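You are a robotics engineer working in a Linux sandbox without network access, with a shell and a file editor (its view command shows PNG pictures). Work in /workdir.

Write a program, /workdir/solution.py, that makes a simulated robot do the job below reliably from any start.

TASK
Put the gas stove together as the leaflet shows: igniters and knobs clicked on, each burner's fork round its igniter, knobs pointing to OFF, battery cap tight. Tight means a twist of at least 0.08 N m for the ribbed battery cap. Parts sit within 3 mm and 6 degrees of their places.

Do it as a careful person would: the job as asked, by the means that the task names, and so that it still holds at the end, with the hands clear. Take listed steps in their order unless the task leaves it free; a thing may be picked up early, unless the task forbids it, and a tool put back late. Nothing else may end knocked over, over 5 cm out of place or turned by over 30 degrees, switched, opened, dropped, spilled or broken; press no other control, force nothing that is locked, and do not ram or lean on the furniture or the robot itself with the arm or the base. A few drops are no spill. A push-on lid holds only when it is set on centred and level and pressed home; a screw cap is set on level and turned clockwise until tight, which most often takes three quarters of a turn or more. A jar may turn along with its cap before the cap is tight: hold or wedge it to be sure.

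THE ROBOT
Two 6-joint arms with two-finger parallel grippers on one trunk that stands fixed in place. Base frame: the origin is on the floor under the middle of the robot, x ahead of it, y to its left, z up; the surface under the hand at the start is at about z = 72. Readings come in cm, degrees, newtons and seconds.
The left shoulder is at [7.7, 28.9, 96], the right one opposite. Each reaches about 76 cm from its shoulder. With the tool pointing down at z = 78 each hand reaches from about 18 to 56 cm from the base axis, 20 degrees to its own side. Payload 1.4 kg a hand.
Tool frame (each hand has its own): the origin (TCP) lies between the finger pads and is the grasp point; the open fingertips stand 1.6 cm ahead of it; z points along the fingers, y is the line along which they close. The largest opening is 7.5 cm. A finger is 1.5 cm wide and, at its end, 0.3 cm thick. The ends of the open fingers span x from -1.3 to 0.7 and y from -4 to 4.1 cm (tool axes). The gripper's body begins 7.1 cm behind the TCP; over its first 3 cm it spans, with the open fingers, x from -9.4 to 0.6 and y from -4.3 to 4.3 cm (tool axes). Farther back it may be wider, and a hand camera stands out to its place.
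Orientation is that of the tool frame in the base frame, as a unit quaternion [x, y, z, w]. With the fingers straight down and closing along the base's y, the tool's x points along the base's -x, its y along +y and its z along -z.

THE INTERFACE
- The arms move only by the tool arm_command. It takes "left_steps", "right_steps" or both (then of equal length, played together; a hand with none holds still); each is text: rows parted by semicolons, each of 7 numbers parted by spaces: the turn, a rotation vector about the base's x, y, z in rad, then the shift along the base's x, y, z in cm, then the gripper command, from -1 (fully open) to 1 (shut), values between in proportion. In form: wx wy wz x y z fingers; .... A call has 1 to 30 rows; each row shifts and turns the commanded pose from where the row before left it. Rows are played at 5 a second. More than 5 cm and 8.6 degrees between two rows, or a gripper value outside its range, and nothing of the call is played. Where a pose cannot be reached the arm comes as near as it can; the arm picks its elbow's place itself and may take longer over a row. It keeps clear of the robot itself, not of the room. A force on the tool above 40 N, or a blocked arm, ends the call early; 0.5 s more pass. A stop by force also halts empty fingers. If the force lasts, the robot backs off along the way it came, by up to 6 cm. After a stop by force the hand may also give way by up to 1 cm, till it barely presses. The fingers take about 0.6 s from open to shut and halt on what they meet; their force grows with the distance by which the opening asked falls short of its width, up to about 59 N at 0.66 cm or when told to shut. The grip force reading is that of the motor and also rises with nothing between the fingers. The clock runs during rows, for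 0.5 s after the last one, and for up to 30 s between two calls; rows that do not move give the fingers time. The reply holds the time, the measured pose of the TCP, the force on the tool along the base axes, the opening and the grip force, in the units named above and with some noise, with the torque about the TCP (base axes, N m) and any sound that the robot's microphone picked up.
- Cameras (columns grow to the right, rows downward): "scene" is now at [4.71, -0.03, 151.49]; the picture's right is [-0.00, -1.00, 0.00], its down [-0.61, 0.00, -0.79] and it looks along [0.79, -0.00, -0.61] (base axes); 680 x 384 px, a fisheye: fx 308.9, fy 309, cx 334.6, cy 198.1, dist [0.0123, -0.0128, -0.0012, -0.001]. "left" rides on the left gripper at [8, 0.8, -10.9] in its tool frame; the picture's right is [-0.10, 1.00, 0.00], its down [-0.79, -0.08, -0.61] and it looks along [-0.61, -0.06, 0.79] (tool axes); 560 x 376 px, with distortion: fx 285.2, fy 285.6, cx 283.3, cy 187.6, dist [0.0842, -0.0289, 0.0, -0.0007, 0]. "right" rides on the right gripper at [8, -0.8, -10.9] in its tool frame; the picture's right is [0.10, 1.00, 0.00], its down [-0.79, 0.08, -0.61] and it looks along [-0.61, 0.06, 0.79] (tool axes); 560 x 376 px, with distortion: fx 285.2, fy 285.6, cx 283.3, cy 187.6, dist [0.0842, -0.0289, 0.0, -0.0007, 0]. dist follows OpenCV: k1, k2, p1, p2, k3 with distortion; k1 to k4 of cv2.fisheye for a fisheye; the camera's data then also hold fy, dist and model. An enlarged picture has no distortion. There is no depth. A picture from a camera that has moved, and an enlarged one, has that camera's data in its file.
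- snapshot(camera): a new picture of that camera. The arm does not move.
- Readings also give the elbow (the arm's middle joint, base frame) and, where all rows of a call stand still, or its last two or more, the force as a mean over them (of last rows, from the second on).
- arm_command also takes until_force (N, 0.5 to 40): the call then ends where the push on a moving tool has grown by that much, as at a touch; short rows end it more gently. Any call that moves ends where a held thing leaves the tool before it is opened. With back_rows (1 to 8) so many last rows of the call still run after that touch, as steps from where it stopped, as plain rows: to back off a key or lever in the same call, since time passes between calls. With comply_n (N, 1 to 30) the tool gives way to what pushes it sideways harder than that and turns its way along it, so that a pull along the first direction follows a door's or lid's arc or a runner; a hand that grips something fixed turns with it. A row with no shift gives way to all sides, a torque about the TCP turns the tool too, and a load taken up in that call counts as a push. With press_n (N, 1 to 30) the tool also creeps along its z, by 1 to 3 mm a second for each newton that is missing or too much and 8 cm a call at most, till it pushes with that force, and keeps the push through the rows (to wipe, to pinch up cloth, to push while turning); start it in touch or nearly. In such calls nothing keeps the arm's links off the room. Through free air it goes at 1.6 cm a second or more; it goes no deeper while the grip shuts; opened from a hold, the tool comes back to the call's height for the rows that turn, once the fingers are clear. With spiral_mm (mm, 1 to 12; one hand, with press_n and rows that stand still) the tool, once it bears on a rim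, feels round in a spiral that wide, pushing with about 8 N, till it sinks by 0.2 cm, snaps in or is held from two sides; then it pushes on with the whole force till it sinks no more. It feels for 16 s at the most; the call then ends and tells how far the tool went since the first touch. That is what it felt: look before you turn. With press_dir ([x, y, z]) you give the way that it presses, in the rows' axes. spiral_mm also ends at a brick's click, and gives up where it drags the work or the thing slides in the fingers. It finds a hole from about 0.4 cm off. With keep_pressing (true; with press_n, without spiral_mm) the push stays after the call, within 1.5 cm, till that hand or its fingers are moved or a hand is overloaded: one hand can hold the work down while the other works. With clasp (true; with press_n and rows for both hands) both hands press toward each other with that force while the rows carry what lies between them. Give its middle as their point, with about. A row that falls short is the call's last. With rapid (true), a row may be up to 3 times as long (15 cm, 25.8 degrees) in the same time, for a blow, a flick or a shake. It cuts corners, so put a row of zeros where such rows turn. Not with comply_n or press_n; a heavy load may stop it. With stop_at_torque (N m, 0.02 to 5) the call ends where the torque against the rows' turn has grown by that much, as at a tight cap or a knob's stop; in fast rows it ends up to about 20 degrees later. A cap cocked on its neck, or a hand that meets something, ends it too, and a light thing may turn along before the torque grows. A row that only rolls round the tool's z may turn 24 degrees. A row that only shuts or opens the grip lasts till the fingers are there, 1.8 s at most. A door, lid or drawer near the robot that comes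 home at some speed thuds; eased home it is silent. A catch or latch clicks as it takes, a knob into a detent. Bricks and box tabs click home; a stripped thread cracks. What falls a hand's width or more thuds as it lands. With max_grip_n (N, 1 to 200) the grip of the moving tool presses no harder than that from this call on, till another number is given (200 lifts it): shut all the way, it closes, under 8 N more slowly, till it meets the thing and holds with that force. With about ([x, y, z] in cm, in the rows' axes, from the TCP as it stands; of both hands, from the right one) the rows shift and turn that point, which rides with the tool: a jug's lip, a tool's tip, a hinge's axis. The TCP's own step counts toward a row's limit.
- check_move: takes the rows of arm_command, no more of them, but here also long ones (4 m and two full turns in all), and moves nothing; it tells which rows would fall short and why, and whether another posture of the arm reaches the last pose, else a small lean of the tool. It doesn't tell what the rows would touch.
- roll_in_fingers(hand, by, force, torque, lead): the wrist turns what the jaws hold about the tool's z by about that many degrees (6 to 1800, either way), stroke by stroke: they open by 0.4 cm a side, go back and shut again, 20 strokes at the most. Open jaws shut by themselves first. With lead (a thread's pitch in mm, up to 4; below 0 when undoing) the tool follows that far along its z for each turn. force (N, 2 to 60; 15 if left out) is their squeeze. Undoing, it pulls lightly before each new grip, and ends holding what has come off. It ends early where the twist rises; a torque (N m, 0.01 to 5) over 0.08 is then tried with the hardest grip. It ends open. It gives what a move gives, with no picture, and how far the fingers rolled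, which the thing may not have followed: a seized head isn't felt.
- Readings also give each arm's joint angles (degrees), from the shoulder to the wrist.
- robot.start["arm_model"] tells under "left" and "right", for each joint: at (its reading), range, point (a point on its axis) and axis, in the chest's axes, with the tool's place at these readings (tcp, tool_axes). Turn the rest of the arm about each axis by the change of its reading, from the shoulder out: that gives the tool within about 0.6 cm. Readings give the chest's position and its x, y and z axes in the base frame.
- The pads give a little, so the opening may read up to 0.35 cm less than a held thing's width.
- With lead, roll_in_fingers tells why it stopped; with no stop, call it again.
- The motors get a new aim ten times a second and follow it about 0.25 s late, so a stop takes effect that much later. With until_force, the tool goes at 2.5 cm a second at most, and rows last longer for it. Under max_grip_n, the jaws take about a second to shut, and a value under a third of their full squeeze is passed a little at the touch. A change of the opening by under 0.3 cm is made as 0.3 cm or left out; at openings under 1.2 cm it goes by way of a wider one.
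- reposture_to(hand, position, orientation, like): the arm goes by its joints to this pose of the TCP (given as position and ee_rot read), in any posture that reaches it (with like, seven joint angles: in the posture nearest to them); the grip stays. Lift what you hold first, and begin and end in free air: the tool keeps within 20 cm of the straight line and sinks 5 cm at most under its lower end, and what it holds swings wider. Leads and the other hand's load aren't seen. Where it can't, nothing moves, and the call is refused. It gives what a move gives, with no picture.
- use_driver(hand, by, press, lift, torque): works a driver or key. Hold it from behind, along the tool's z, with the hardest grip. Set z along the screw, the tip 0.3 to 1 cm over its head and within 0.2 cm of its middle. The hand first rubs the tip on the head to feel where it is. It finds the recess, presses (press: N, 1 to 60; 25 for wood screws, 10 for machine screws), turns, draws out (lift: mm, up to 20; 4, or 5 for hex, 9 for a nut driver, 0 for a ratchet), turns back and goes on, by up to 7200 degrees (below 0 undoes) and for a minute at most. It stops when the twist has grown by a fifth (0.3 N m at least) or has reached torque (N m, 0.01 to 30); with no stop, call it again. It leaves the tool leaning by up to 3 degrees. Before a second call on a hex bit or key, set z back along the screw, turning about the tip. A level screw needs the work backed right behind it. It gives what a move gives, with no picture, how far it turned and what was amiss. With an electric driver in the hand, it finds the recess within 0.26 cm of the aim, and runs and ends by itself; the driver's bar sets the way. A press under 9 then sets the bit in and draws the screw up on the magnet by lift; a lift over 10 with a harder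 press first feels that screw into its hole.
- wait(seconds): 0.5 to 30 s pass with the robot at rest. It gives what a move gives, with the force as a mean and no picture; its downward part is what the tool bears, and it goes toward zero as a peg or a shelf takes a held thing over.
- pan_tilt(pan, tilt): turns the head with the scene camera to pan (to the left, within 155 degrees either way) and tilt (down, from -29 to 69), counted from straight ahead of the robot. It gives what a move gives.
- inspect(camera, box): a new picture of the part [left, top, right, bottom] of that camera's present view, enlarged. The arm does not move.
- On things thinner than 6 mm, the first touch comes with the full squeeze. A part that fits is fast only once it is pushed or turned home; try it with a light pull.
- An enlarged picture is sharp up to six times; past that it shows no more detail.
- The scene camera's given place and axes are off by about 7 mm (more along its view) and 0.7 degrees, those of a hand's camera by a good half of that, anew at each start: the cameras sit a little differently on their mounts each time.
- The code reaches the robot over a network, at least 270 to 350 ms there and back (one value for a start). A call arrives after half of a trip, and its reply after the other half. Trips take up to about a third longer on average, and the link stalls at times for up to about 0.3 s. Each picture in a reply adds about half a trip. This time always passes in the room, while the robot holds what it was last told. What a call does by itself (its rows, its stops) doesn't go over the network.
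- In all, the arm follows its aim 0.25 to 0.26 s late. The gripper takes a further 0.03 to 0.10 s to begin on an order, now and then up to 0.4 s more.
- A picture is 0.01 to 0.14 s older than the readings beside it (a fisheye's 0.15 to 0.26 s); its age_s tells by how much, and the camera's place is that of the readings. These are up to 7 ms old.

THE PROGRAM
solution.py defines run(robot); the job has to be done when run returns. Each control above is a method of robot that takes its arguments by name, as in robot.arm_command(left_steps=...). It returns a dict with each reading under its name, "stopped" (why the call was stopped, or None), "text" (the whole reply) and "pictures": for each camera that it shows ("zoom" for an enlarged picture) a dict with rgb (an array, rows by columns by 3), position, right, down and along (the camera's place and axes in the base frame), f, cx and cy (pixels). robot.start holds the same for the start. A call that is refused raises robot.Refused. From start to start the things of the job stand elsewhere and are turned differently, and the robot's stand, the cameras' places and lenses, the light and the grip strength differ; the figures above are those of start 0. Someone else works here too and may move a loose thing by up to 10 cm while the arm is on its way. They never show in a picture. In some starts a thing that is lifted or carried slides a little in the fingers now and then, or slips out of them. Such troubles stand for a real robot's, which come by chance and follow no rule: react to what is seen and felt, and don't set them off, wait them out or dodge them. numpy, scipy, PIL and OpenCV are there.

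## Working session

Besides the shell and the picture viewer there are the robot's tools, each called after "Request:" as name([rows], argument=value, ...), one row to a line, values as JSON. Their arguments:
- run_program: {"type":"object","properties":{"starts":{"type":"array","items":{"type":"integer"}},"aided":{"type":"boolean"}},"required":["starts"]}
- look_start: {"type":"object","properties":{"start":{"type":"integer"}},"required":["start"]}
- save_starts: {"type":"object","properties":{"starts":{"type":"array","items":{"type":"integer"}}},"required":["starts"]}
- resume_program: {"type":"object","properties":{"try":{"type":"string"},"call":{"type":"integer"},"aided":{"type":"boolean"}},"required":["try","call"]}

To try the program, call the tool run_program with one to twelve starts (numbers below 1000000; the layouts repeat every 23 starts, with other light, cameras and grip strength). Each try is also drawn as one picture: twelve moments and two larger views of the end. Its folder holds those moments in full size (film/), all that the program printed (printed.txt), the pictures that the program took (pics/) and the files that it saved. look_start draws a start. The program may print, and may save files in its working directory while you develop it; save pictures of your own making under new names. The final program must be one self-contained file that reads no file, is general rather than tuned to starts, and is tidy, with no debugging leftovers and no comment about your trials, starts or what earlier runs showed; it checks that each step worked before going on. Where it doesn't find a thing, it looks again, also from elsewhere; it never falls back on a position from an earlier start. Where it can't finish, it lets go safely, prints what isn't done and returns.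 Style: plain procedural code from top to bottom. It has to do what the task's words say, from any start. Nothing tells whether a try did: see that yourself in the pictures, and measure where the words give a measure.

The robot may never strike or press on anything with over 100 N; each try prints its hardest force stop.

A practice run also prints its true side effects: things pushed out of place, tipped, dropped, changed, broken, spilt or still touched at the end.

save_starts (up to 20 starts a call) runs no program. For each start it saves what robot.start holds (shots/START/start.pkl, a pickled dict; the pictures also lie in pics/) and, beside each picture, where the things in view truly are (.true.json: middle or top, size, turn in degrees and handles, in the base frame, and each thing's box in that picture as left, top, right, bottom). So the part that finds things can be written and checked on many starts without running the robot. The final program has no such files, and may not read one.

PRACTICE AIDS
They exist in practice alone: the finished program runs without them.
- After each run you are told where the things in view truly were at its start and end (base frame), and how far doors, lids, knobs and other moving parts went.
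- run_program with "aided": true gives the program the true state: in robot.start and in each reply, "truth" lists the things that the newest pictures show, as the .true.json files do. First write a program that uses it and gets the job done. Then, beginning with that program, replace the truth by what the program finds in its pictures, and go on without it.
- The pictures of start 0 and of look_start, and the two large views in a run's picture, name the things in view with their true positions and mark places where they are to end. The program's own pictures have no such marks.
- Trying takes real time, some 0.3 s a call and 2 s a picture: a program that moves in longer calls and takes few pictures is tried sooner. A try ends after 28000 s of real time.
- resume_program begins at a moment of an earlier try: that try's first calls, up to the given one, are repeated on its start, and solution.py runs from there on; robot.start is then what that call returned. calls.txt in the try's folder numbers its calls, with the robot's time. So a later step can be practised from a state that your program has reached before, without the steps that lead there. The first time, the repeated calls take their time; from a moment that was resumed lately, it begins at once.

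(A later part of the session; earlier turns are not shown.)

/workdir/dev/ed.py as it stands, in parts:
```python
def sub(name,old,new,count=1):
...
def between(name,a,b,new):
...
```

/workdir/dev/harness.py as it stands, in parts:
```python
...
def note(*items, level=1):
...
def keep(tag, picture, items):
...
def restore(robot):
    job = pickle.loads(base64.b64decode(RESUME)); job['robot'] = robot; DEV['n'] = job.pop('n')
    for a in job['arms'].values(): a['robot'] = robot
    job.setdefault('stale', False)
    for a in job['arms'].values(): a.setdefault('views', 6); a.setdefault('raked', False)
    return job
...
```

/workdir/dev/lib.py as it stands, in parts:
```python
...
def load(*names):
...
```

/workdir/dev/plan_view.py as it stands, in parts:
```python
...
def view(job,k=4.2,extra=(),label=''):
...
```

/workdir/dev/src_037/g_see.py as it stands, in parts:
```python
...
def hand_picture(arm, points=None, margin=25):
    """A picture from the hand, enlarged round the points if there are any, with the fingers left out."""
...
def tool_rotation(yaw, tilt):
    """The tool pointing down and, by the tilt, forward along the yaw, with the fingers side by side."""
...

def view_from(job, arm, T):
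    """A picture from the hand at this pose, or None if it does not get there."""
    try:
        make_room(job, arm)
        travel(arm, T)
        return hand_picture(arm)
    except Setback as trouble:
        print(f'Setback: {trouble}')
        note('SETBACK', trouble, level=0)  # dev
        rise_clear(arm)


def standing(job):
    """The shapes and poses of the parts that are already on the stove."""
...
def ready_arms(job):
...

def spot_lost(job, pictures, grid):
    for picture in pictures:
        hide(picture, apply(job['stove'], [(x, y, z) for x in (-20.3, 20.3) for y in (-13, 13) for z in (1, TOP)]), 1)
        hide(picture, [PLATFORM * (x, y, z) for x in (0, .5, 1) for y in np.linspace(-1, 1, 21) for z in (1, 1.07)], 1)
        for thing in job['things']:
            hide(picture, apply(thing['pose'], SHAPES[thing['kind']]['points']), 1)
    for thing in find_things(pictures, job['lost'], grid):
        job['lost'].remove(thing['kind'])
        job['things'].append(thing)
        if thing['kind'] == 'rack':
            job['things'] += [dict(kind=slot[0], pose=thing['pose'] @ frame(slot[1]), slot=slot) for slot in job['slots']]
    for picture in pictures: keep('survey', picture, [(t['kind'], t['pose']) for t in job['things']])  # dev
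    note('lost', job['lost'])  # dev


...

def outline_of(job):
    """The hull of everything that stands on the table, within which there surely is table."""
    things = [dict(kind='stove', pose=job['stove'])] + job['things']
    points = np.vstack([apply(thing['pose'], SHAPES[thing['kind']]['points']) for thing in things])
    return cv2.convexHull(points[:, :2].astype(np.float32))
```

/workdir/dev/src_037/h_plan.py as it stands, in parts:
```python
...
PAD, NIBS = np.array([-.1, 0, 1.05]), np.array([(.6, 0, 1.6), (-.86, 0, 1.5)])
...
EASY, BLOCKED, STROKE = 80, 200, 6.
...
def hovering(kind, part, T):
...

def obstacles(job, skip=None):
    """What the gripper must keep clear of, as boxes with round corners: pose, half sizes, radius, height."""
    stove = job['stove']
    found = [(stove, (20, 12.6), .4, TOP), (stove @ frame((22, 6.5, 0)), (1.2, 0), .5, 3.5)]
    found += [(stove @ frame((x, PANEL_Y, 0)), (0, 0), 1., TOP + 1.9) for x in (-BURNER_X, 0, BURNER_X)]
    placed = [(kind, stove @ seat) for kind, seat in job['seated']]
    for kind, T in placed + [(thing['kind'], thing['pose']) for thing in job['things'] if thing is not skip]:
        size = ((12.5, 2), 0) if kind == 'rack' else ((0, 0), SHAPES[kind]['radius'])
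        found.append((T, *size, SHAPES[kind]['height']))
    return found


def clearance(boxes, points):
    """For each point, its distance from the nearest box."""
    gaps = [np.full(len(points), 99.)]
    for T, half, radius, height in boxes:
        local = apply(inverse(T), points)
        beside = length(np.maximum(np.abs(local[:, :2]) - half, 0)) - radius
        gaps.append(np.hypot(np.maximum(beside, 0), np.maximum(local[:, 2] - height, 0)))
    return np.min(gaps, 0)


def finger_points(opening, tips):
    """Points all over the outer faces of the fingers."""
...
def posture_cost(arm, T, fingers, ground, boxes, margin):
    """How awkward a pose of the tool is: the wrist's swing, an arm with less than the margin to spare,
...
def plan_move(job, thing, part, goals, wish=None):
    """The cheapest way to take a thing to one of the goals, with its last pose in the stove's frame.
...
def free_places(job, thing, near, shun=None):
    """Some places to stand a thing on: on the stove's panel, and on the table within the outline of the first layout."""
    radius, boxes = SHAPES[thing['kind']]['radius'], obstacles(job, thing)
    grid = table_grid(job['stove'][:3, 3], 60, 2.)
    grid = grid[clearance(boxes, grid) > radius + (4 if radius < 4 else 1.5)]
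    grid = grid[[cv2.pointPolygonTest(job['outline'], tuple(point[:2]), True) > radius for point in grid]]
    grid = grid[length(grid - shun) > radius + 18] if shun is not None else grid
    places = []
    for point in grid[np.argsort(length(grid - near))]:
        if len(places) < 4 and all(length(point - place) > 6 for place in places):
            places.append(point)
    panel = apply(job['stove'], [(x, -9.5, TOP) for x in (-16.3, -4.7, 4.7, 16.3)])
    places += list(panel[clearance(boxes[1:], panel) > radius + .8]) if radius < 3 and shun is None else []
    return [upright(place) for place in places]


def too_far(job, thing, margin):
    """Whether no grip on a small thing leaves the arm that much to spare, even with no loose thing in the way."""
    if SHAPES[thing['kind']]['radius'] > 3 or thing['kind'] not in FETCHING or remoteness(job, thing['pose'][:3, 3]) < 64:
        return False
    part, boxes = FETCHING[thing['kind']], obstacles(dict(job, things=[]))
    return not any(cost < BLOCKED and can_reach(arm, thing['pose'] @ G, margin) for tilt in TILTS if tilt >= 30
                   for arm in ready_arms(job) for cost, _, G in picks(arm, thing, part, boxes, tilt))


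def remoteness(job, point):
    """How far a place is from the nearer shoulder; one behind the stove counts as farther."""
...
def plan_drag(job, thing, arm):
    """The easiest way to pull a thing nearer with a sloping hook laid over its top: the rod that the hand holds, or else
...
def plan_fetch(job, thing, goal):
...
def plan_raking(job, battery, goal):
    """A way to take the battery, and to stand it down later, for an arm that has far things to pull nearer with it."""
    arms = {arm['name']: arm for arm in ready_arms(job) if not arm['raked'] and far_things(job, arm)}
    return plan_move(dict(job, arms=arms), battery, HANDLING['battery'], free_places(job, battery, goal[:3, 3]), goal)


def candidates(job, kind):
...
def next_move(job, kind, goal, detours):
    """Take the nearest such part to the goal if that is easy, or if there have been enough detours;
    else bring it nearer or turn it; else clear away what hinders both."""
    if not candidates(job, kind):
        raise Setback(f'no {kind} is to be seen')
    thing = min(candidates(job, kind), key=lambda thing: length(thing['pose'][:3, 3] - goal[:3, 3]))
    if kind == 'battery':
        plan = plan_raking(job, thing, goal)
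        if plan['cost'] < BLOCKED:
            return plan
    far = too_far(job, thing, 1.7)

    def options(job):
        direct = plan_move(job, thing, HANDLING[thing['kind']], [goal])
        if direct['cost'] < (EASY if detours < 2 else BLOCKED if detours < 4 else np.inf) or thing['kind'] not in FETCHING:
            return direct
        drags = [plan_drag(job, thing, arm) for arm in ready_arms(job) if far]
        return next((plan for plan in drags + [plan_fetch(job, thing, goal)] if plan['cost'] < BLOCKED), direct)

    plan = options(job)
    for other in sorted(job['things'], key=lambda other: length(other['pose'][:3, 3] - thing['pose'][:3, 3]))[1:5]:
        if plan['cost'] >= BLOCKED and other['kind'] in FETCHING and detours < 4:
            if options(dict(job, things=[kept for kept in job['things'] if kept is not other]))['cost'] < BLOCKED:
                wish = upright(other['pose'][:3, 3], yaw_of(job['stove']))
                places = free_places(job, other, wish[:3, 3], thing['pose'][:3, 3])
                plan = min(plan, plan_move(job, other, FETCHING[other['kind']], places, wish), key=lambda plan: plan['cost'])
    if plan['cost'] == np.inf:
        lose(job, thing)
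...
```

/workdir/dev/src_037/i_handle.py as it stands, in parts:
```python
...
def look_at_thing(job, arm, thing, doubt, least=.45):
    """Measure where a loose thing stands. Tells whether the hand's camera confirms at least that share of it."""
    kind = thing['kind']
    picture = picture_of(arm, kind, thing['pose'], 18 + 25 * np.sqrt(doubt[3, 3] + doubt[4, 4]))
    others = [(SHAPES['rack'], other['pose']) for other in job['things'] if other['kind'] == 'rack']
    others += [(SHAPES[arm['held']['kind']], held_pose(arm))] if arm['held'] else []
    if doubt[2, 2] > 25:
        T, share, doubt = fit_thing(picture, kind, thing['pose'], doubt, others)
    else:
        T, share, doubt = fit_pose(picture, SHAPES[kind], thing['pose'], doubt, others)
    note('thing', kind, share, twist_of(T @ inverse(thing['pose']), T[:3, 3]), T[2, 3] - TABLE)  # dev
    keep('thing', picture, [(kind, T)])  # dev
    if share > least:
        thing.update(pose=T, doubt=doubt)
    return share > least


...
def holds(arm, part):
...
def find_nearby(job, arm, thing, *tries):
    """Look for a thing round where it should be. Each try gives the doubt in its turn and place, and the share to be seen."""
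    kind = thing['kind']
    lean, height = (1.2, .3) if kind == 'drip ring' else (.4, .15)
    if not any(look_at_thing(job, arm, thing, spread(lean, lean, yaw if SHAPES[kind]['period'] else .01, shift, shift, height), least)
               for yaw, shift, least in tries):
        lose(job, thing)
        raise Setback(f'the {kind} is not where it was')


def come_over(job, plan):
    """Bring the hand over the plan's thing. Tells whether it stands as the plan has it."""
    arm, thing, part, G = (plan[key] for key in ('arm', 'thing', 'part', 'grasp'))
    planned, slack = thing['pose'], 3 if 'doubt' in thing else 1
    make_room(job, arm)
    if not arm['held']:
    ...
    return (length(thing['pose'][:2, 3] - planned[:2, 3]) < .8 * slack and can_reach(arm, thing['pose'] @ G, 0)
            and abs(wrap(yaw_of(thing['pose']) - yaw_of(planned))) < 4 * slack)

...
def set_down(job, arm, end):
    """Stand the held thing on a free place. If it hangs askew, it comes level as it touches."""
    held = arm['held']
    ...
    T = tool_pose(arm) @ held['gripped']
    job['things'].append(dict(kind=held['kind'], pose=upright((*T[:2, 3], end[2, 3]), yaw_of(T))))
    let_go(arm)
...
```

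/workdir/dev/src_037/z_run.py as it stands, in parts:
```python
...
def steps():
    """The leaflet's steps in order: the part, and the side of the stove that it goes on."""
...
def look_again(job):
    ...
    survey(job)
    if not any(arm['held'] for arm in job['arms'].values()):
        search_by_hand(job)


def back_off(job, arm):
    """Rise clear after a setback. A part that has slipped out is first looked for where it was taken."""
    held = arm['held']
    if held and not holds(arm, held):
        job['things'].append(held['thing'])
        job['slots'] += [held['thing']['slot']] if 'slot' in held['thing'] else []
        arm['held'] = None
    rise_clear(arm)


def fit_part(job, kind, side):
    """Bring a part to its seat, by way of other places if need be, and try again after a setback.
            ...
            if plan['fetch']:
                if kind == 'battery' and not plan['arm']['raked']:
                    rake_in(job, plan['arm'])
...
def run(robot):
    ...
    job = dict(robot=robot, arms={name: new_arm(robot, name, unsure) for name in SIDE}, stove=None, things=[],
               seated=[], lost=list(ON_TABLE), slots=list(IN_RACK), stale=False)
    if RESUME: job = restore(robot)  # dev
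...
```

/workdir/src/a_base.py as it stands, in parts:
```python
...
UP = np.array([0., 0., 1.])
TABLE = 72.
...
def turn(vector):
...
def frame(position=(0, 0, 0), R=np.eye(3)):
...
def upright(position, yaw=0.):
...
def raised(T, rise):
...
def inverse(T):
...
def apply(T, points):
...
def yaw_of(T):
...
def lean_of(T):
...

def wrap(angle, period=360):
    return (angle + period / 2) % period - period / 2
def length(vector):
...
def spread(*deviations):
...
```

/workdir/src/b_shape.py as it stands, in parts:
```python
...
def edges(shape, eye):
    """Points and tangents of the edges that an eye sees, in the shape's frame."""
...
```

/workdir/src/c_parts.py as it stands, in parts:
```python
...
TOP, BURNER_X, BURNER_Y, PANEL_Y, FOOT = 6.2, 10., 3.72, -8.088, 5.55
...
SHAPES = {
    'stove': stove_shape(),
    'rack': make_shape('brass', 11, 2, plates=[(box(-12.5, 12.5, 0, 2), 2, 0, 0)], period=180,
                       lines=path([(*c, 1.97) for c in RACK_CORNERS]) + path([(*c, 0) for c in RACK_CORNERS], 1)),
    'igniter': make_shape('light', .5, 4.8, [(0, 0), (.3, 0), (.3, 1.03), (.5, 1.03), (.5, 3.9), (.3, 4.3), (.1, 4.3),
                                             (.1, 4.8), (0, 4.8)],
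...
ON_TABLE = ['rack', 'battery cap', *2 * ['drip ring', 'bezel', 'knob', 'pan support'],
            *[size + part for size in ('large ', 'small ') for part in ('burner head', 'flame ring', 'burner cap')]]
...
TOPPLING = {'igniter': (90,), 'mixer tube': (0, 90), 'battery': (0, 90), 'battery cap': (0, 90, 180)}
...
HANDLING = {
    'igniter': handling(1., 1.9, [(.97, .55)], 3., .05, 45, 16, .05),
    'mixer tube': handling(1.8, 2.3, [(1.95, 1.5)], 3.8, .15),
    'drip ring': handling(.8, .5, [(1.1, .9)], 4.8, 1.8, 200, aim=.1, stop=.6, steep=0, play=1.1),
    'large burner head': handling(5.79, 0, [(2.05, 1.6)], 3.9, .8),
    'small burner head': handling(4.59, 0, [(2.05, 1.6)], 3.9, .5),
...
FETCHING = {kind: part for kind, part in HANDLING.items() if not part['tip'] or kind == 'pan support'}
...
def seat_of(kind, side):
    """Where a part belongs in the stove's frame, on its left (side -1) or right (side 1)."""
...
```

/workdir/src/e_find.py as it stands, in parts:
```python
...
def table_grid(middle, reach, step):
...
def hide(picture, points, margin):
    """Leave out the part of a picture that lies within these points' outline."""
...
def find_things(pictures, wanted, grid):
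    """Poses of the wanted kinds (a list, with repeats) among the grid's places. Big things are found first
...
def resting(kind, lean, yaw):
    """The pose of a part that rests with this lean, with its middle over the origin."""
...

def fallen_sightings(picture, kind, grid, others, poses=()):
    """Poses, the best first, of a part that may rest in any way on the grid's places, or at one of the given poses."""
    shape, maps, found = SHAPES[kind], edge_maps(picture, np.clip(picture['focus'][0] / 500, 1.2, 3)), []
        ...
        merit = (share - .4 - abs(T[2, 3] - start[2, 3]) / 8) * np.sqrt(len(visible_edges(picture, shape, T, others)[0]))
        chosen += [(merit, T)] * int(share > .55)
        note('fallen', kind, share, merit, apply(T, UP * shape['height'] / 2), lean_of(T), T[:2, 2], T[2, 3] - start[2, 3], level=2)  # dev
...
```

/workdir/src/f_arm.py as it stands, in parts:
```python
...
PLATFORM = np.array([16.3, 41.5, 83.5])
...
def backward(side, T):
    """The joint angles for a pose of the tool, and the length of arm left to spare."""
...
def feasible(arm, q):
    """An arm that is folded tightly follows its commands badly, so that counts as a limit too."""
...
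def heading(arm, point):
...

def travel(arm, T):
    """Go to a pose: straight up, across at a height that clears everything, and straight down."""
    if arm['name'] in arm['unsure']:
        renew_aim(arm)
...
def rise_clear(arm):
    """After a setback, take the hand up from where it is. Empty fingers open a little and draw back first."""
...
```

View /tmp/m.png

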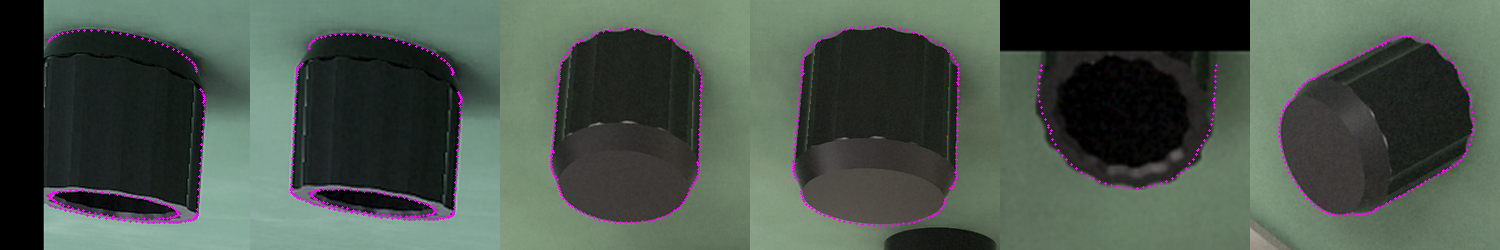

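```bash
cd /workdir/dev; python - <<'E'
from ed import *
# ---- looking
sub('g','''def view_from(job, arm, T):
    """A picture from the hand at this pose, or None if it does not get there."""''','''def view_from(job, arm, T, points=None):
    """A picture from the hand at this pose, or None if it does not get there."""''')
sub('g',"""        travel(arm, T)
        return hand_picture(arm)
""","""        travel(arm, T)
        return hand_picture(arm, points)
""")
between('g','def spot_lost(','def outline_of(','''def view_of(job, spot, distance, points=None):
    """A picture of a spot from the hand that gets best to that distance from it, or None."""
    views, fingers, boxes = [], finger_points(7.5, True), obstacles(job)
    for tilt, swing, arm in product(range(-30, 41, 10), (0, -40, 40), ready_arms(job)):
        T = frame(spot, tool_rotation(heading(arm, spot) + swing, tilt)) @ frame((distance / 5.5, 0, -distance))
        if (T @ arm['mount'])[0, 3] > PLATFORM[0] and posture_cost(arm, T, fingers, TABLE, boxes, 3.2) < BLOCKED:
            views.append((abs(tilt - 10) + abs(swing) + length(spot[:2] - (6, 30 * arm['side'])) / 2, arm, T))
    return view_from(job, *min(views, key=lambda view: view[0])[1:], points) if views else None


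def hide_things(picture, things):
    for shape, T in things:
        hide(picture, apply(T, shape['points']), 1)


def loose(job, rack):
    """The shapes and poses of the rack (if rack is true), or of the other things that are not yet on the stove."""
    return [(SHAPES[thing['kind']], thing['pose']) for thing in job['things'] if (thing['kind'] == 'rack') == rack]


def ground_grid(job, middle, reach, step):
    """Places on the table, the rack and the stove."""
    grid = table_grid(middle, reach, step)
    for T, half, _, height in obstacles(job):
        grid[(np.abs(apply(inverse(T), grid))[:, :2] < half).all(1) & (half[1] > 1), 2] = TABLE + height
    return grid


def spot_fallen(job, thing, pictures):
    """Look closely wherever the pictures show something like a part that may have fallen, to see whether and how it lies
    there. A mixer tube looks the same at both ends; it has most likely fallen away from where it stood."""
    kind, old, rack = thing['kind'], thing['pose'], loose(job, True)
    middle, grid = UP * SHAPES[kind]['height'] / 2, ground_grid(job, old[:3, 3], 40, .3)
    grid, spots = grid[[remoteness(job, place) < 80 for place in grid]], []
    for T in [T for picture in pictures for T in fallen_sightings(picture, kind, grid, rack, [old])[:4]]:
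        spots += [apply(T, middle)] * all(length(apply(T, middle) - spot) > 3 for spot in spots)
    for spot in sorted(spots, key=lambda spot: length(spot - old[:3, 3]))[:4]:
        picture = view_of(job, spot, 15, spot + list(product((-3.5, 3.5), (-3.5, 3.5), (0,))))
        if not picture:
            continue
        hide_things(picture, loose(job, False) + standing(job))
        found = fallen_sightings(picture, kind, ground_grid(job, spot, 4, .15), rack, [old], .65)
        keep('fallen', picture, [(kind, T) for T in found[:1]])  # dev
        for T in found[:1]:
            if kind == 'mixer tube' and fallen(T) and T[:2, 2] @ (spot - old[:3, 3])[:2] < 0:
                T = T @ frame(2 * middle, turn((0, 180, 0)))
            back = 'slot' in thing and not fallen(T) and length((T - old)[:3, 3]) < 1.2
            job['things'].append(thing if back else dict(kind=kind, pose=T))
            job['slots'] += [thing['slot']] if back else []
            note('FOUND', kind, back, apply(T, middle), lean_of(T), T[:2, 2], level=0)  # dev
            return True
    return False


def spot_lost(job, pictures, grid):
    for picture in pictures:
        hide(picture, [PLATFORM * (x, y, z) for x in (0, .5, 1) for y in np.linspace(-1, 1, 21) for z in (1, 1.07)], 1)
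        hide_things(picture, loose(job, False) + standing(job))
    if hands_free(job):
        job['fallen'] = [thing for thing in job['fallen'] if not spot_fallen(job, thing, pictures)]
    for picture in pictures:
        hide(picture, apply(job['stove'], [(x, y, z) for x in (-20.3, 20.3) for y in (-13, 13) for z in (1, TOP)]), 1)
        hide_things(picture, loose(job, True) + loose(job, False))
    for thing in find_things(pictures, job['lost'], grid):
        job['lost'].remove(thing['kind'])
        job['things'].append(thing)
        if thing['kind'] == 'rack':
            job['things'] += [dict(kind=slot[0], pose=thing['pose'] @ frame(slot[1]), slot=slot) for slot in job['slots']]
    for picture in pictures: keep('survey', picture, [(t['kind'], t['pose']) for t in job['things']])  # dev
    note('lost', job['lost'], len(job['fallen']))  # dev


def hands_free(job):
    return not any(arm['held'] for arm in job['arms'].values())


def search_by_hand(job):
    """Look over the table, place by place, with the hands' cameras for things that the head does not see."""
    spots = apply(job['stove'], [(30, 6, 0), (-30, 6, 0), (-30, -20, 0), (-6, -22, 0), (20, -22, 0), (45, -15, 0), (-48, -10, 0)])
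    for spot in [thing['pose'][:3, 3] for thing in job['fallen']] + list(spots):
        picture = (job['lost'] or job['fallen']) and hands_free(job) and view_of(job, spot, 22)
        if picture:
            spot_lost(job, [picture], table_grid(spot, 28, .4))


def lose(job, thing):
    """Forget where a thing was. What stands in the rack is found again with the rack; what can fall over may have fallen."""
    racked = 'slot' in thing
    job['things'] = [other for other in job['things']
                     if other is not thing and not (racked and ('slot' in other or other['kind'] == 'rack'))]
    if thing['kind'] in TOPPLING and not racked:
        job['fallen'].append(thing)
    else:
        job['lost'].append('rack' if racked else thing['kind'])
    job['stale'] = True


''')
sub('e','def fallen_sightings(picture, kind, grid, others, poses=()):\n    """Poses, the best first, of a part that may rest in any way on the grid\'s places, or at one of the given poses."""',
'def fallen_sightings(picture, kind, grid, others, poses, least=.5):\n    """Poses, the best first, of a part that may rest in any way on the grid\'s places, or at one of the given poses.\n    The picture must confirm at least the given share of its edges."""')
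sub('e','int(share > .55)','int(share > least)')
sub('a','''def wrap(angle''','''def fallen(T):
    return lean_of(T) > 30


def wrap(angle''')
# ---- planning
between('h','def obstacles(','def clearance(','''def axis_yaw(T):
    """The direction in which a fallen part's top points."""
    return np.degrees(np.arctan2(T[1, 2], T[0, 2]))


def obstacles(job, skip=None):
    """What the gripper must keep clear of, as boxes with round corners: pose, half sizes, radius, height."""
    stove = job['stove']
    found = [(stove, (20, 12.6), .4, TOP), (stove @ frame((22, 6.5, 0)), (1.2, 0), .5, 3.5)]
    found += [(stove @ frame((x, PANEL_Y, 0)), (0, 0), 1., TOP + 1.9) for x in (-BURNER_X, 0, BURNER_X)]
    placed = [(kind, stove @ seat) for kind, seat in job['seated']]
    for kind, T in placed + [(thing['kind'], thing['pose']) for thing in job['things'] if thing is not skip]:
        r, h = SHAPES[kind]['radius'], SHAPES[kind]['height']
        if fallen(T):
            found.append((upright(apply(T, UP * h / 2) - UP * r, axis_yaw(T)), (length(T[:2, 2]) * h / 2, 0), r, 2 * r))
        else:
            found.append((T, (12.5, 2), 0, h) if kind == 'rack' else (T, (0, 0), r, h))
    return found


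''')
sub('h',"""    if SHAPES[thing['kind']]['radius'] > 3 or thing['kind'] not in FETCHING or remoteness(job, thing['pose'][:3, 3]) < 64:
        return False
""","""    small = SHAPES[thing['kind']]['radius'] < 3 and thing['kind'] in FETCHING
    if not small or fallen(thing['pose']) or remoteness(job, thing['pose'][:3, 3]) < 64:
        return False
""")
sub('h',"""    return plan_move(dict(job, arms=arms), battery, HANDLING['battery'], free_places(job, battery, goal[:3, 3]), goal)
""","""    places = free_places(job, battery, goal[:3, 3])
    return dict(plan_move(dict(job, arms=arms), battery, HANDLING['battery'], places, goal), rake=True)


def fallen_picks(job, kind, T, boxes, tilts, steep=180):
    \"\"\"The grips on a fallen part, by its sides or its ends, that leave the tool at most so steep once the part stands.
    Cheapest first: the cost, the arm, the handling and the tool's pose in the part's frame.\"\"\"
    shape, part, found = SHAPES[kind], HANDLING[kind], []
    ground = apply(T, shape['points'])[:, 2].min()
    for arm, tilt, yaw in product(ready_arms(job), tilts, range(0, 360, 30)):
        R = tool_rotation(axis_yaw(T) + yaw, tilt)
        sides, ends = abs(R[:, 1] @ T[:3, 2]) < .1, abs(R[:, 1] @ T[:3, 2]) > .98
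        if (sides or ends) and lean_of(inverse(T) @ frame(R=R)) >= 179 - steep:
            hold = shape['height'] / 2 if ends else min(part['tip'] + .85, shape['height'] - .9)
            hand = frame(apply(T, UP * hold) - R @ PAD, R)
            hand = raised(hand, max(ground - apply(hand, NIBS)[:, 2].min(), 0))
            grip = dict(part, width=shape['height'] if ends else part['width'], play=1.8)
            cost = posture_cost(arm, hand, finger_points(grip['width'] + grip['play'], True), ground + .3, boxes, 2)
            cramped = not feasible(arm, backward(arm['side'], hovering(kind, part, hand))[0])
            found.append((cost + abs(tilt) / 4 + 25 * ends + 40 * cramped, arm, grip, inverse(T) @ hand))
    return sorted(found, key=lambda pick: pick[0])


def plan_righting(job, thing, goal):
    \"\"\"The cheapest way to take a fallen part straight to its goal, or else to stand it up on a free place,
    or else to lay it down so that it can be stood up from there.\"\"\"
    kind, boxes, best = thing['kind'], obstacles(job, thing), dict(cost=np.inf)
    places = free_places(job, thing, goal[:3, 3])
    goals = [(0, goal, HANDLING[kind]['steep'])] + [(25, place, 60) for place in places if 0 in TOPPLING[kind]]
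    for lay in [place @ resting(kind, 90, yaw) for place in places for yaw in range(0, 360, 30)]:
        goals += [(70 + pick[0], lay, 180) for pick in fallen_picks(job, kind, lay, boxes, (-35, 55), 60)[:1]]
    for cost, arm, part, G in fallen_picks(job, kind, thing['pose'], boxes, range(-40, 61, 5)):
        fingers = finger_points(part['width'] + 1, False)
        for extra, place, steep in goals:
            if cost + extra < best['cost'] and lean_of(G) >= 179 - steep:
                yaws = ([-axis_yaw(G)] if fallen(place) else
                        heading(arm, place[:3, 3]) - yaw_of(place) - yaw_of(G @ upright((0, 0, 0), 90)) + np.arange(0, 181, 15))
                for end in [place @ upright((0, 0, 0), yaw) for yaw in yaws]:
                    ground = apply(end, SHAPES[kind]['points'])[:, 2].min()
                    total = cost + extra + posture_cost(arm, end @ G, fingers, ground, boxes, 2.2)
                    if total < best['cost']:
                        best = dict(cost=total, thing=thing, part=part, arm=arm, grasp=G, fetch=place is not goal,
                                    end=inverse(job['stove']) @ end)
    return best
""")
between('h',"    if kind == 'battery':\n        plan = plan_raking","    plan = options(job)","""    if kind == 'battery' and not fallen(thing['pose']):
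        plan = plan_raking(job, thing, goal)
        if plan['cost'] < BLOCKED:
            return plan
    far = too_far(job, thing, 1.7)

    def options(job):
        if fallen(thing['pose']):
            return plan_righting(job, thing, goal)
        direct = plan_move(job, thing, HANDLING[thing['kind']], [goal])
        if direct['cost'] < (EASY if detours < 2 else BLOCKED if detours < 4 else np.inf) or thing['kind'] not in FETCHING:
            return direct
        drags = [plan_drag(job, thing, arm) for arm in ready_arms(job) if far]
        return next((plan for plan in drags + [plan_fetch(job, thing, goal)] if plan['cost'] < BLOCKED), direct)

""")
sub('h',"""    radius, boxes = SHAPES[thing['kind']]['radius'], obstacles(job, thing)
    grid = table_grid(job['stove'][:3, 3], 60, 2.)""","""    shape, boxes = SHAPES[thing['kind']], obstacles(job, thing)
    radius = max(shape['radius'], shape['height'] / 2 * fallen(thing['pose']))
    grid = table_grid(job['stove'][:3, 3], 60, 2.)""")
# ---- handling
sub('i',"""    lean, height = (1.2, .3) if kind == 'drip ring' else (.4, .15)
    if not any(look_at_thing(job, arm, thing, spread(lean, lean, yaw if SHAPES[kind]['period'] else .01, shift, shift, height), least)
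               for yaw, shift, least in tries):""","""    lean, height = (1.2, .3) if kind == 'drip ring' or fallen(thing['pose']) else (.4, .15)
    turns = SHAPES[kind]['period'] or fallen(thing['pose'])
    if not any(look_at_thing(job, arm, thing, spread(lean, lean, yaw if turns else .01, shift, shift, height), least)
               for yaw, shift, least in tries):""")
sub('i',"abs(wrap(yaw_of(thing['pose']) - yaw_of(planned))) < 4 * slack)","abs(yaw_of(thing['pose'] @ inverse(planned))) < 4 * slack)")
sub('i',"""    job['things'].append(dict(kind=held['kind'], pose=upright((*T[:2, 3], end[2, 3]), yaw_of(T))))""",
"""    R = turn(UP * yaw_of(T @ inverse(end))) @ end[:3, :3]
    job['things'].append(dict(kind=held['kind'], pose=frame((*T[:2, 3], end[2, 3]), R)))""")
sub('i','"""Stand the held thing on a free place.','"""Set the held thing on a free place.')
sub('i',"""    others = [(SHAPES['rack'], other['pose']) for other in job['things'] if other['kind'] == 'rack']
""","""    others = [(SHAPES[other['kind']], other['pose']) for other in job['things']
              if other['kind'] == 'rack' or other is not thing and length((other['pose'] - thing['pose'])[:3, 3]) < 14]
""")
# ---- job
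sub('z',"""    if not any(arm['held'] for arm in job['arms'].values()):
        search_by_hand(job)
""","""    search_by_hand(job)
""")
between('z','def back_off(','def fit_part(','''def back_off(job, arm):
    """Rise clear after a setback. A flat part that has slipped out is first looked for where it was taken."""
    held = arm['held']
    if held and not holds(arm, held):
        job['fallen' if held['kind'] in TOPPLING else 'things'].append(held['thing'])
        job['stale'] |= held['kind'] in TOPPLING
        arm['held'] = None
    rise_clear(arm)


''')
sub('z',"""                if kind == 'battery' and not plan['arm']['raked']:""","""                if 'rake' in plan and not plan['arm']['raked']:""")
sub('z',"lost=list(ON_TABLE), slots","lost=list(ON_TABLE), fallen=[], slots")
sub('/workdir/dev/harness.py',"job.setdefault('stale', False)","job.setdefault('stale', False); job.setdefault('fallen', [])")
E
cat > dry3.py <<'E'
from lib import *
g=load();exec(open('/workdir/src/z_run.py').read(),g);globals().update({k:v for k,v in g.items() if not k.startswith('__')})
g['note']=lambda *a,level=0:0
L=pickle.load(open('layouts.pkl','rb'))
st=pickle.load(open('/workdir/runs/024_start0/'+sorted(f.split('/')[-1] for f in glob.glob('/workdir/runs/024_start0/state*'))[0],'rb'))
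rnd=np.random.default_rng(int(sys.argv[1].split(',')[0]))
for s in map(int,sys.argv[1].split(',')):
  S,th=L[s]
  for n in map(int,sys.argv[2].split(',')):
    job=dict(stove=S,things=list(th),seated=[],lost=[],fallen=[],arms={n:dict(a,errors=a["errors"]*0,views=6,raked=True) for n,a in st['arms'].items()});t=time.time();job['outline']=outline_of(job)
    for m,(kind,side) in enumerate(steps()[:n+1]):
        seat=seat_of(kind,side);goal=S@seat;x=min(candidates(job,kind),key=lambda t:length(t['pose'][:3,3]-goal[:3,3]));job['things']=[y for y in job['things'] if y is not x]
        if m<n: job['seated'].append((kind,seat))
    yaw=rnd.uniform(-180,180);u=turn(UP*yaw)[:,0];lean=90
    if kind=='mixer tube': place=x['pose'][:3,3]+UP*1.4+u*1.7
    else:
        lean=180 if kind=='battery cap' and rnd.random()<.5 else 90
        while True:
            place=x['pose'][:3,3]*(1,1,0)+UP*TABLE+(*(rnd.normal(size=2)*(4,3)+(4*('slot' in x),0)),0)
            if clearance(obstacles(job),np.array([place+u*k for k in(-2.3,0,2.3)])).min()>SHAPES[kind]['radius']: break
    others=[y for y in job['things'] if y['kind']==kind]
    for y in others: job['things']=[z for z in job['things'] if z is not y]
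    job['things'].append(dict(kind=kind,pose=frame(place)@resting(kind,lean,yaw)));txt=f'{s} {kind} {side} at {place[:2].round()} yaw {yaw:.0f} lean {lean}: '
    for at in range(5):
        try: p=next_move(job,kind,goal,at)
        except Setback: txt+='X';break
        x=p['thing']
        if 'pull' in p:
            txt+='DRAG>';job['things']=[y for y in job['things'] if y is not x]+[dict(kind=x['kind'],pose=frame(p['pull'])@x['pose'])];continue
        arm,G,end=p['arm'],p['grasp'],S@p['end']
        txt+=('' if x['kind']==kind else x['kind'][:3]+' ')+f"{arm['name'][0]} t{180-lean_of(x['pose']@G):.0f} g{180-lean_of(G):.0f} w{p['part']['width']} /{p['cost']:.0f}"
        job['things']=[y for y in job['things'] if y is not x]
        if not p['fetch']: break
        txt+=' @%.0f,%.0f,%.0f'%tuple(end[:3,3])+(' lay%.0f'%axis_yaw(end) if fallen(end) else ' stand')+' > ';job['things'].append(dict(kind=x['kind'],pose=end))
    print('%3.0fs'%(time.time()-t),txt,flush=True)
E
python dry3.py 0,1,2,3 0,1,2,3,14,17 > /tmp/a.txt 2>&1 & python dry3.py 4,5,6,7 0,1,2,3,14,17 > /tmp/b.txt 2>&1; wait; cat /tmp/a.txt /tmp/b.txt
```

```text
  3s 0 igniter -1 at [43. 16.] yaw 49 lean 90: l t0 g90 w1.0 /102 @53,22,79 lay180 > l t10 g80 w1.0 /93 @54,9,79 lay150 > l t10 g80 w1.0 /92 @54,9,79 lay150 > l t10 g80 w1.0 /92 @54,9,79 lay150 > l t10 g80 w1.0 /92 @54,9,79 lay150 > 
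  3s 0 igniter 1 at [35.  2.] yaw 83 lean 90: l t0 g90 w1.0 /97 @53,22,79 lay180 > l t10 g80 w1.0 /93 @54,9,79 lay150 > l t10 g80 w1.0 /92 @54,9,79 lay150 > l t10 g80 w1.0 /92 @54,9,79 lay150 > l t10 g80 w1.0 /92 @54,9,79 lay150 > 
  1s 0 mixer tube -1 at [37. 19.] yaw 83 lean 90: l t30 g60 w1.8 /54 @52,10,78 stand > l t30 g30 w1.8 /30
  2s 0 mixer tube 1 at [41. -4.] yaw -117 lean 90: r t50 g40 w1.8 /73 @41,-30,72 stand > r t45 g45 w1.8 /56
  1s 0 battery 0 at [45. 10.] yaw 131 lean 90: l t35 g55 w1.4 /82 @39,28,72 stand > l t20 g20 w1.4 /20
  3s 0 battery cap 0 at [ 74. -33.] yaw -42 lean 90: X
  3s 1 igniter -1 at [45. 10.] yaw 54 lean 90: l t15 g75 w1.0 /114 @55,8,79 lay150 > l t15 g75 w1.0 /94 @55,8,79 lay150 > l t15 g75 w1.0 /94 @55,8,79 lay150 > l t15 g75 w1.0 /94 @55,8,79 lay150 > l t15 g75 w1.0 /94 @55,8,79 lay150 > 
  3s 1 igniter 1 at [37.  1.] yaw -5 lean 90: l t25 g115 w1.0 /157 @54,19,79 lay90 > l t5 g85 w1.0 /102 @56,21,79 lay180 > l t5 g85 w1.0 /94 @56,21,79 lay180 > l t5 g85 w1.0 /94 @56,21,79 lay180 > l t5 g85 w1.0 /94 @56,21,79 lay180 > 
  1s 1 mixer tube -1 at [38. 16.] yaw 99 lean 90: l t30 g60 w1.8 /56 @53,9,78 stand > l t40 g40 w1.8 /40
  4s 1 mixer tube 1 at [45. -7.] yaw -69 lean 90: r t10 g80 w1.8 /105 @55,-11,79 lay-150 > r t20 g70 w1.8 /93 @55,1,79 lay-150 > l t30 g60 w1.8 /56 @54,21,78 stand > r t60 g60 w1.8 /85
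  2s 1 battery 0 at [48.  4.] yaw -83 lean 90: r t45 g90 w5 /156 @42,-13,73 lay-60 > r t30 g60 w1.4 /26
  3s 1 battery cap 0 at [ 58. -25.] yaw 89 lean 90: r t0 g90 w3.0 /119 @45,-21,74 lay120 > r t30 g60 w3.0 /55 @53,-12,78 stand > r t35 g35 w3.0 /35
  1s 2 igniter -1 at [40. 23.] yaw 61 lean 90: l t40 g50 w1.0 /255
  2s 2 igniter 1 at [40. 10.] yaw 172 lean 90: l t20 g70 w1.0 /96 @51,3,79 lay150 > r t30 g60 w1.0 /48
  3s 2 mixer tube -1 at [37. 31.] yaw 81 lean 90: l t0 g90 w1.8 /100 @49,15,79 lay150 > l t50 g40 w1.8 /68 @46,37,78 stand > l t20 g20 w1.8 /20
  2s 2 mixer tube 1 at [33.  8.] yaw -148 lean 90: l t30 g60 w1.8 /55 @49,4,78 stand > l t30 g30 w1.8 /30
  5s 2 battery 0 at [40. 18.] yaw -38 lean 90: l t0 g90 w1.4 /325 @51,5,79 lay-150 > l t30 g60 w1.4 /34
  4s 2 battery cap 0 at [ 72. -18.] yaw 178 lean 90: pan r t0 g0 w0.57 /13 @47,-25,72 stand > r t50 g40 w3.0 /68 @33,-1,72 stand > l t0 g0 w3.0 /0
  4s 3 igniter -1 at [30.  9.] yaw 136 lean 90: l t5 g85 w1.0 /87 @49,7,79 lay150 > l t5 g85 w1.0 /87 @49,7,79 lay150 > l t5 g85 w1.0 /87 @49,7,79 lay150 > l t5 g85 w1.0 /87 @49,7,79 lay150 > l t5 g85 w1.0 /87 @49,7,79 lay150 > 
  2s 3 igniter 1 at [25. -1.] yaw -153 lean 90: r t10 g100 w1.0 /109 @48,-14,79 lay120 > r t30 g60 w1.0 /54
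  2s 3 mixer tube -1 at [39. 15.] yaw 91 lean 90: l t30 g60 w1.8 /55 @47,-1,78 stand > l t25 g25 w1.8 /25
  3s 3 mixer tube 1 at [37. -7.] yaw -22 lean 90: l t0 g90 w4 /122 @49,8,79 lay150 > l t60 g30 w1.8 /62 @47,20,78 stand > r t45 g45 w1.8 /48
  3s 3 battery 0 at [31.  1.] yaw 32 lean 90: l t0 g90 w1.4 /116 @50,20,79 lay180 > l t45 g45 w1.4 /64 @36,24,72 stand > l t10 g10 w1.4 /10
  4s 3 battery cap 0 at [ 78. -31.] yaw 10 lean 180: X
  3s 4 igniter -1 at [45.  4.] yaw 160 lean 90: l t25 g65 w1.0 /97 @54,2,79 lay150 > l t20 g70 w1.0 /89 @54,2,79 lay150 > l t20 g70 w1.0 /89 @54,2,79 lay150 > l t20 g70 w1.0 /89 @54,2,79 lay150 > l t20 g70 w1.0 /89 @54,2,79 lay150 > 
  1s 4 igniter 1 at [45.  3.] yaw 16 lean 90: l t30 g120 w1.0 /162 @53,22,79 lay90 > l t40 g50 w1.0 /63
  2s 4 mixer tube -1 at [42. 13.] yaw -25 lean 90: l t40 g130 w1.8 /113 @43,-17,73 lay-60 > r t30 g60 w1.8 /50 @52,-9,78 stand > l t35 g35 w1.8 /35
  3s 4 mixer tube 1 at [39. -5.] yaw 104 lean 90: l t15 g75 w1.8 /94 @54,2,79 lay150 > r t35 g55 w1.8 /60 @52,3,78 stand > r t45 g45 w1.8 /48
  3s 4 battery 0 at [45. -1.] yaw 174 lean 90: r t10 g80 w1.4 /105 @54,-7,79 lay-150 > r t60 g30 w1.4 /61 @42,-17,72 stand > l t30 g30 w1.4 /30
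  4s 4 battery cap 0 at [ 81. -23.] yaw 30 lean 180: X
  4s 5 igniter -1 at [36.  2.] yaw 63 lean 90: l t10 g80 w1.0 /101 @54,7,79 lay150 > l t10 g80 w1.0 /90 @54,7,79 lay150 > l t10 g80 w1.0 /90 @54,7,79 lay150 > l t10 g80 w1.0 /90 @54,7,79 lay150 > l t10 g80 w1.0 /90 @54,7,79 lay150 > 
  2s 5 igniter 1 at [37. -4.] yaw -150 lean 90: r t20 g70 w1.0 /93 @54,0,79 lay-150 > l t40 g50 w1.0 /87
  3s 5 mixer tube -1 at [45.  7.] yaw -80 lean 90: r t25 g90 w4 /140 @53,-12,79 lay-150 > r t60 g30 w1.8 /88 @52,-13,78 stand > l t40 g40 w1.8 /40
  3s 5 mixer tube 1 at [ 45. -11.] yaw 30 lean 90: r t50 g140 w1.8 /133 @34,8,73 lay60 > l t30 g60 w1.8 /53 @52,-13,78 stand > r t40 g40 w1.8 /40
  2s 5 battery 0 at [38. -5.] yaw 85 lean 90: l t35 g55 w1.4 /80 @39,24,72 stand > l t20 g20 w1.4 /20
  4s 5 battery cap 0 at [ 81. -38.] yaw 159 lean 180: X
  4s 6 igniter -1 at [43.  6.] yaw 55 lean 90: r t20 g110 w1.0 /136 @52,-12,79 lay120 > r t5 g85 w1.0 /100 @53,-9,79 lay-150 > r t10 g80 w1.0 /92 @53,-9,79 lay-150 > r t10 g80 w1.0 /92 @53,-9,79 lay-150 > r t10 g80 w1.0 /92 @53,-9,79 lay-150 > 
  4s 6 igniter 1 at [44.  6.] yaw -46 lean 90: r t10 g80 w1.0 /139 @53,-9,79 lay-150 > r t10 g80 w1.0 /92 @53,-9,79 lay-150 > r t10 g80 w1.0 /92 @53,-9,79 lay-150 > r t10 g80 w1.0 /92 @53,-9,79 lay-150 > r t10 g80 w1.0 /92 @53,-9,79 lay-150 > 
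  6s 6 mixer tube -1 at [43. -5.] yaw -38 lean 90: r t5 g85 w1.8 /101 @52,-9,79 lay-150 > r t5 g85 w1.8 /90 @52,-9,79 lay-150 > r t5 g85 w1.8 /90 @52,-9,79 lay-150 > r t5 g85 w1.8 /90 @52,-9,79 lay-150 > r t5 g85 w1.8 /90 @52,-9,79 lay-150 > 
  2s 6 mixer tube 1 at [35. 17.] yaw 108 lean 90: l t30 g60 w1.8 /62 @52,1,78 stand > r t40 g40 w1.8 /44
  3s 6 battery 0 at [45.  3.] yaw -90 lean 90: l t25 g90 w5 /146 @56,22,79 lay180 > l t60 g30 w1.4 /58 @35,25,72 stand > l t20 g20 w1.4 /20
  4s 6 battery cap 0 at [ 71. -25.] yaw -164 lean 180: r t50 g130 w3.0 /139 @40,-14,74 lay120 > r t30 g60 w3.0 /63 @51,-10,78 stand > r t35 g35 w3.0 /35
  3s 7 igniter -1 at [42.  2.] yaw -16 lean 90: l t45 g135 w1.0 /152 @48,-11,79 lay-90 > r t0 g90 w1.0 /96 @50,-12,79 lay-150 > r t10 g80 w1.0 /91 @50,-0,79 lay-150 > l t40 g50 w1.0 /53
  3s 7 igniter 1 at [42.  2.] yaw -179 lean 90: l t30 g60 w1.0 /107 @51,7,79 lay150 > l t5 g85 w1.0 /87 @51,7,79 lay150 > l t5 g85 w1.0 /87 @51,7,79 lay150 > l t5 g85 w1.0 /87 @51,7,79 lay150 > l t5 g85 w1.0 /87 @51,7,79 lay150 > 
  2s 7 mixer tube -1 at [39. 16.] yaw 46 lean 90: l t5 g85 w1.8 /98 @50,7,79 lay150 > l t60 g30 w1.8 /64 @49,19,78 stand > l t30 g30 w1.8 /30
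  2s 7 mixer tube 1 at [36. -4.] yaw 41 lean 90: l t5 g85 w1.8 /97 @50,7,79 lay150 > l t60 g30 w1.8 /64 @49,19,78 stand > r t45 g45 w1.8 /47
  3s 7 battery 0 at [43.  2.] yaw -61 lean 90: r t30 g60 w1.4 /255
  8s 7 battery cap 0 at [ 66. -31.] yaw -48 lean 180: r t50 g130 w3.0 /367 @41,-22,74 lay120 > r t30 g60 w3.0 /54 @48,-13,78 stand > r t25 g25 w3.0 /25
```

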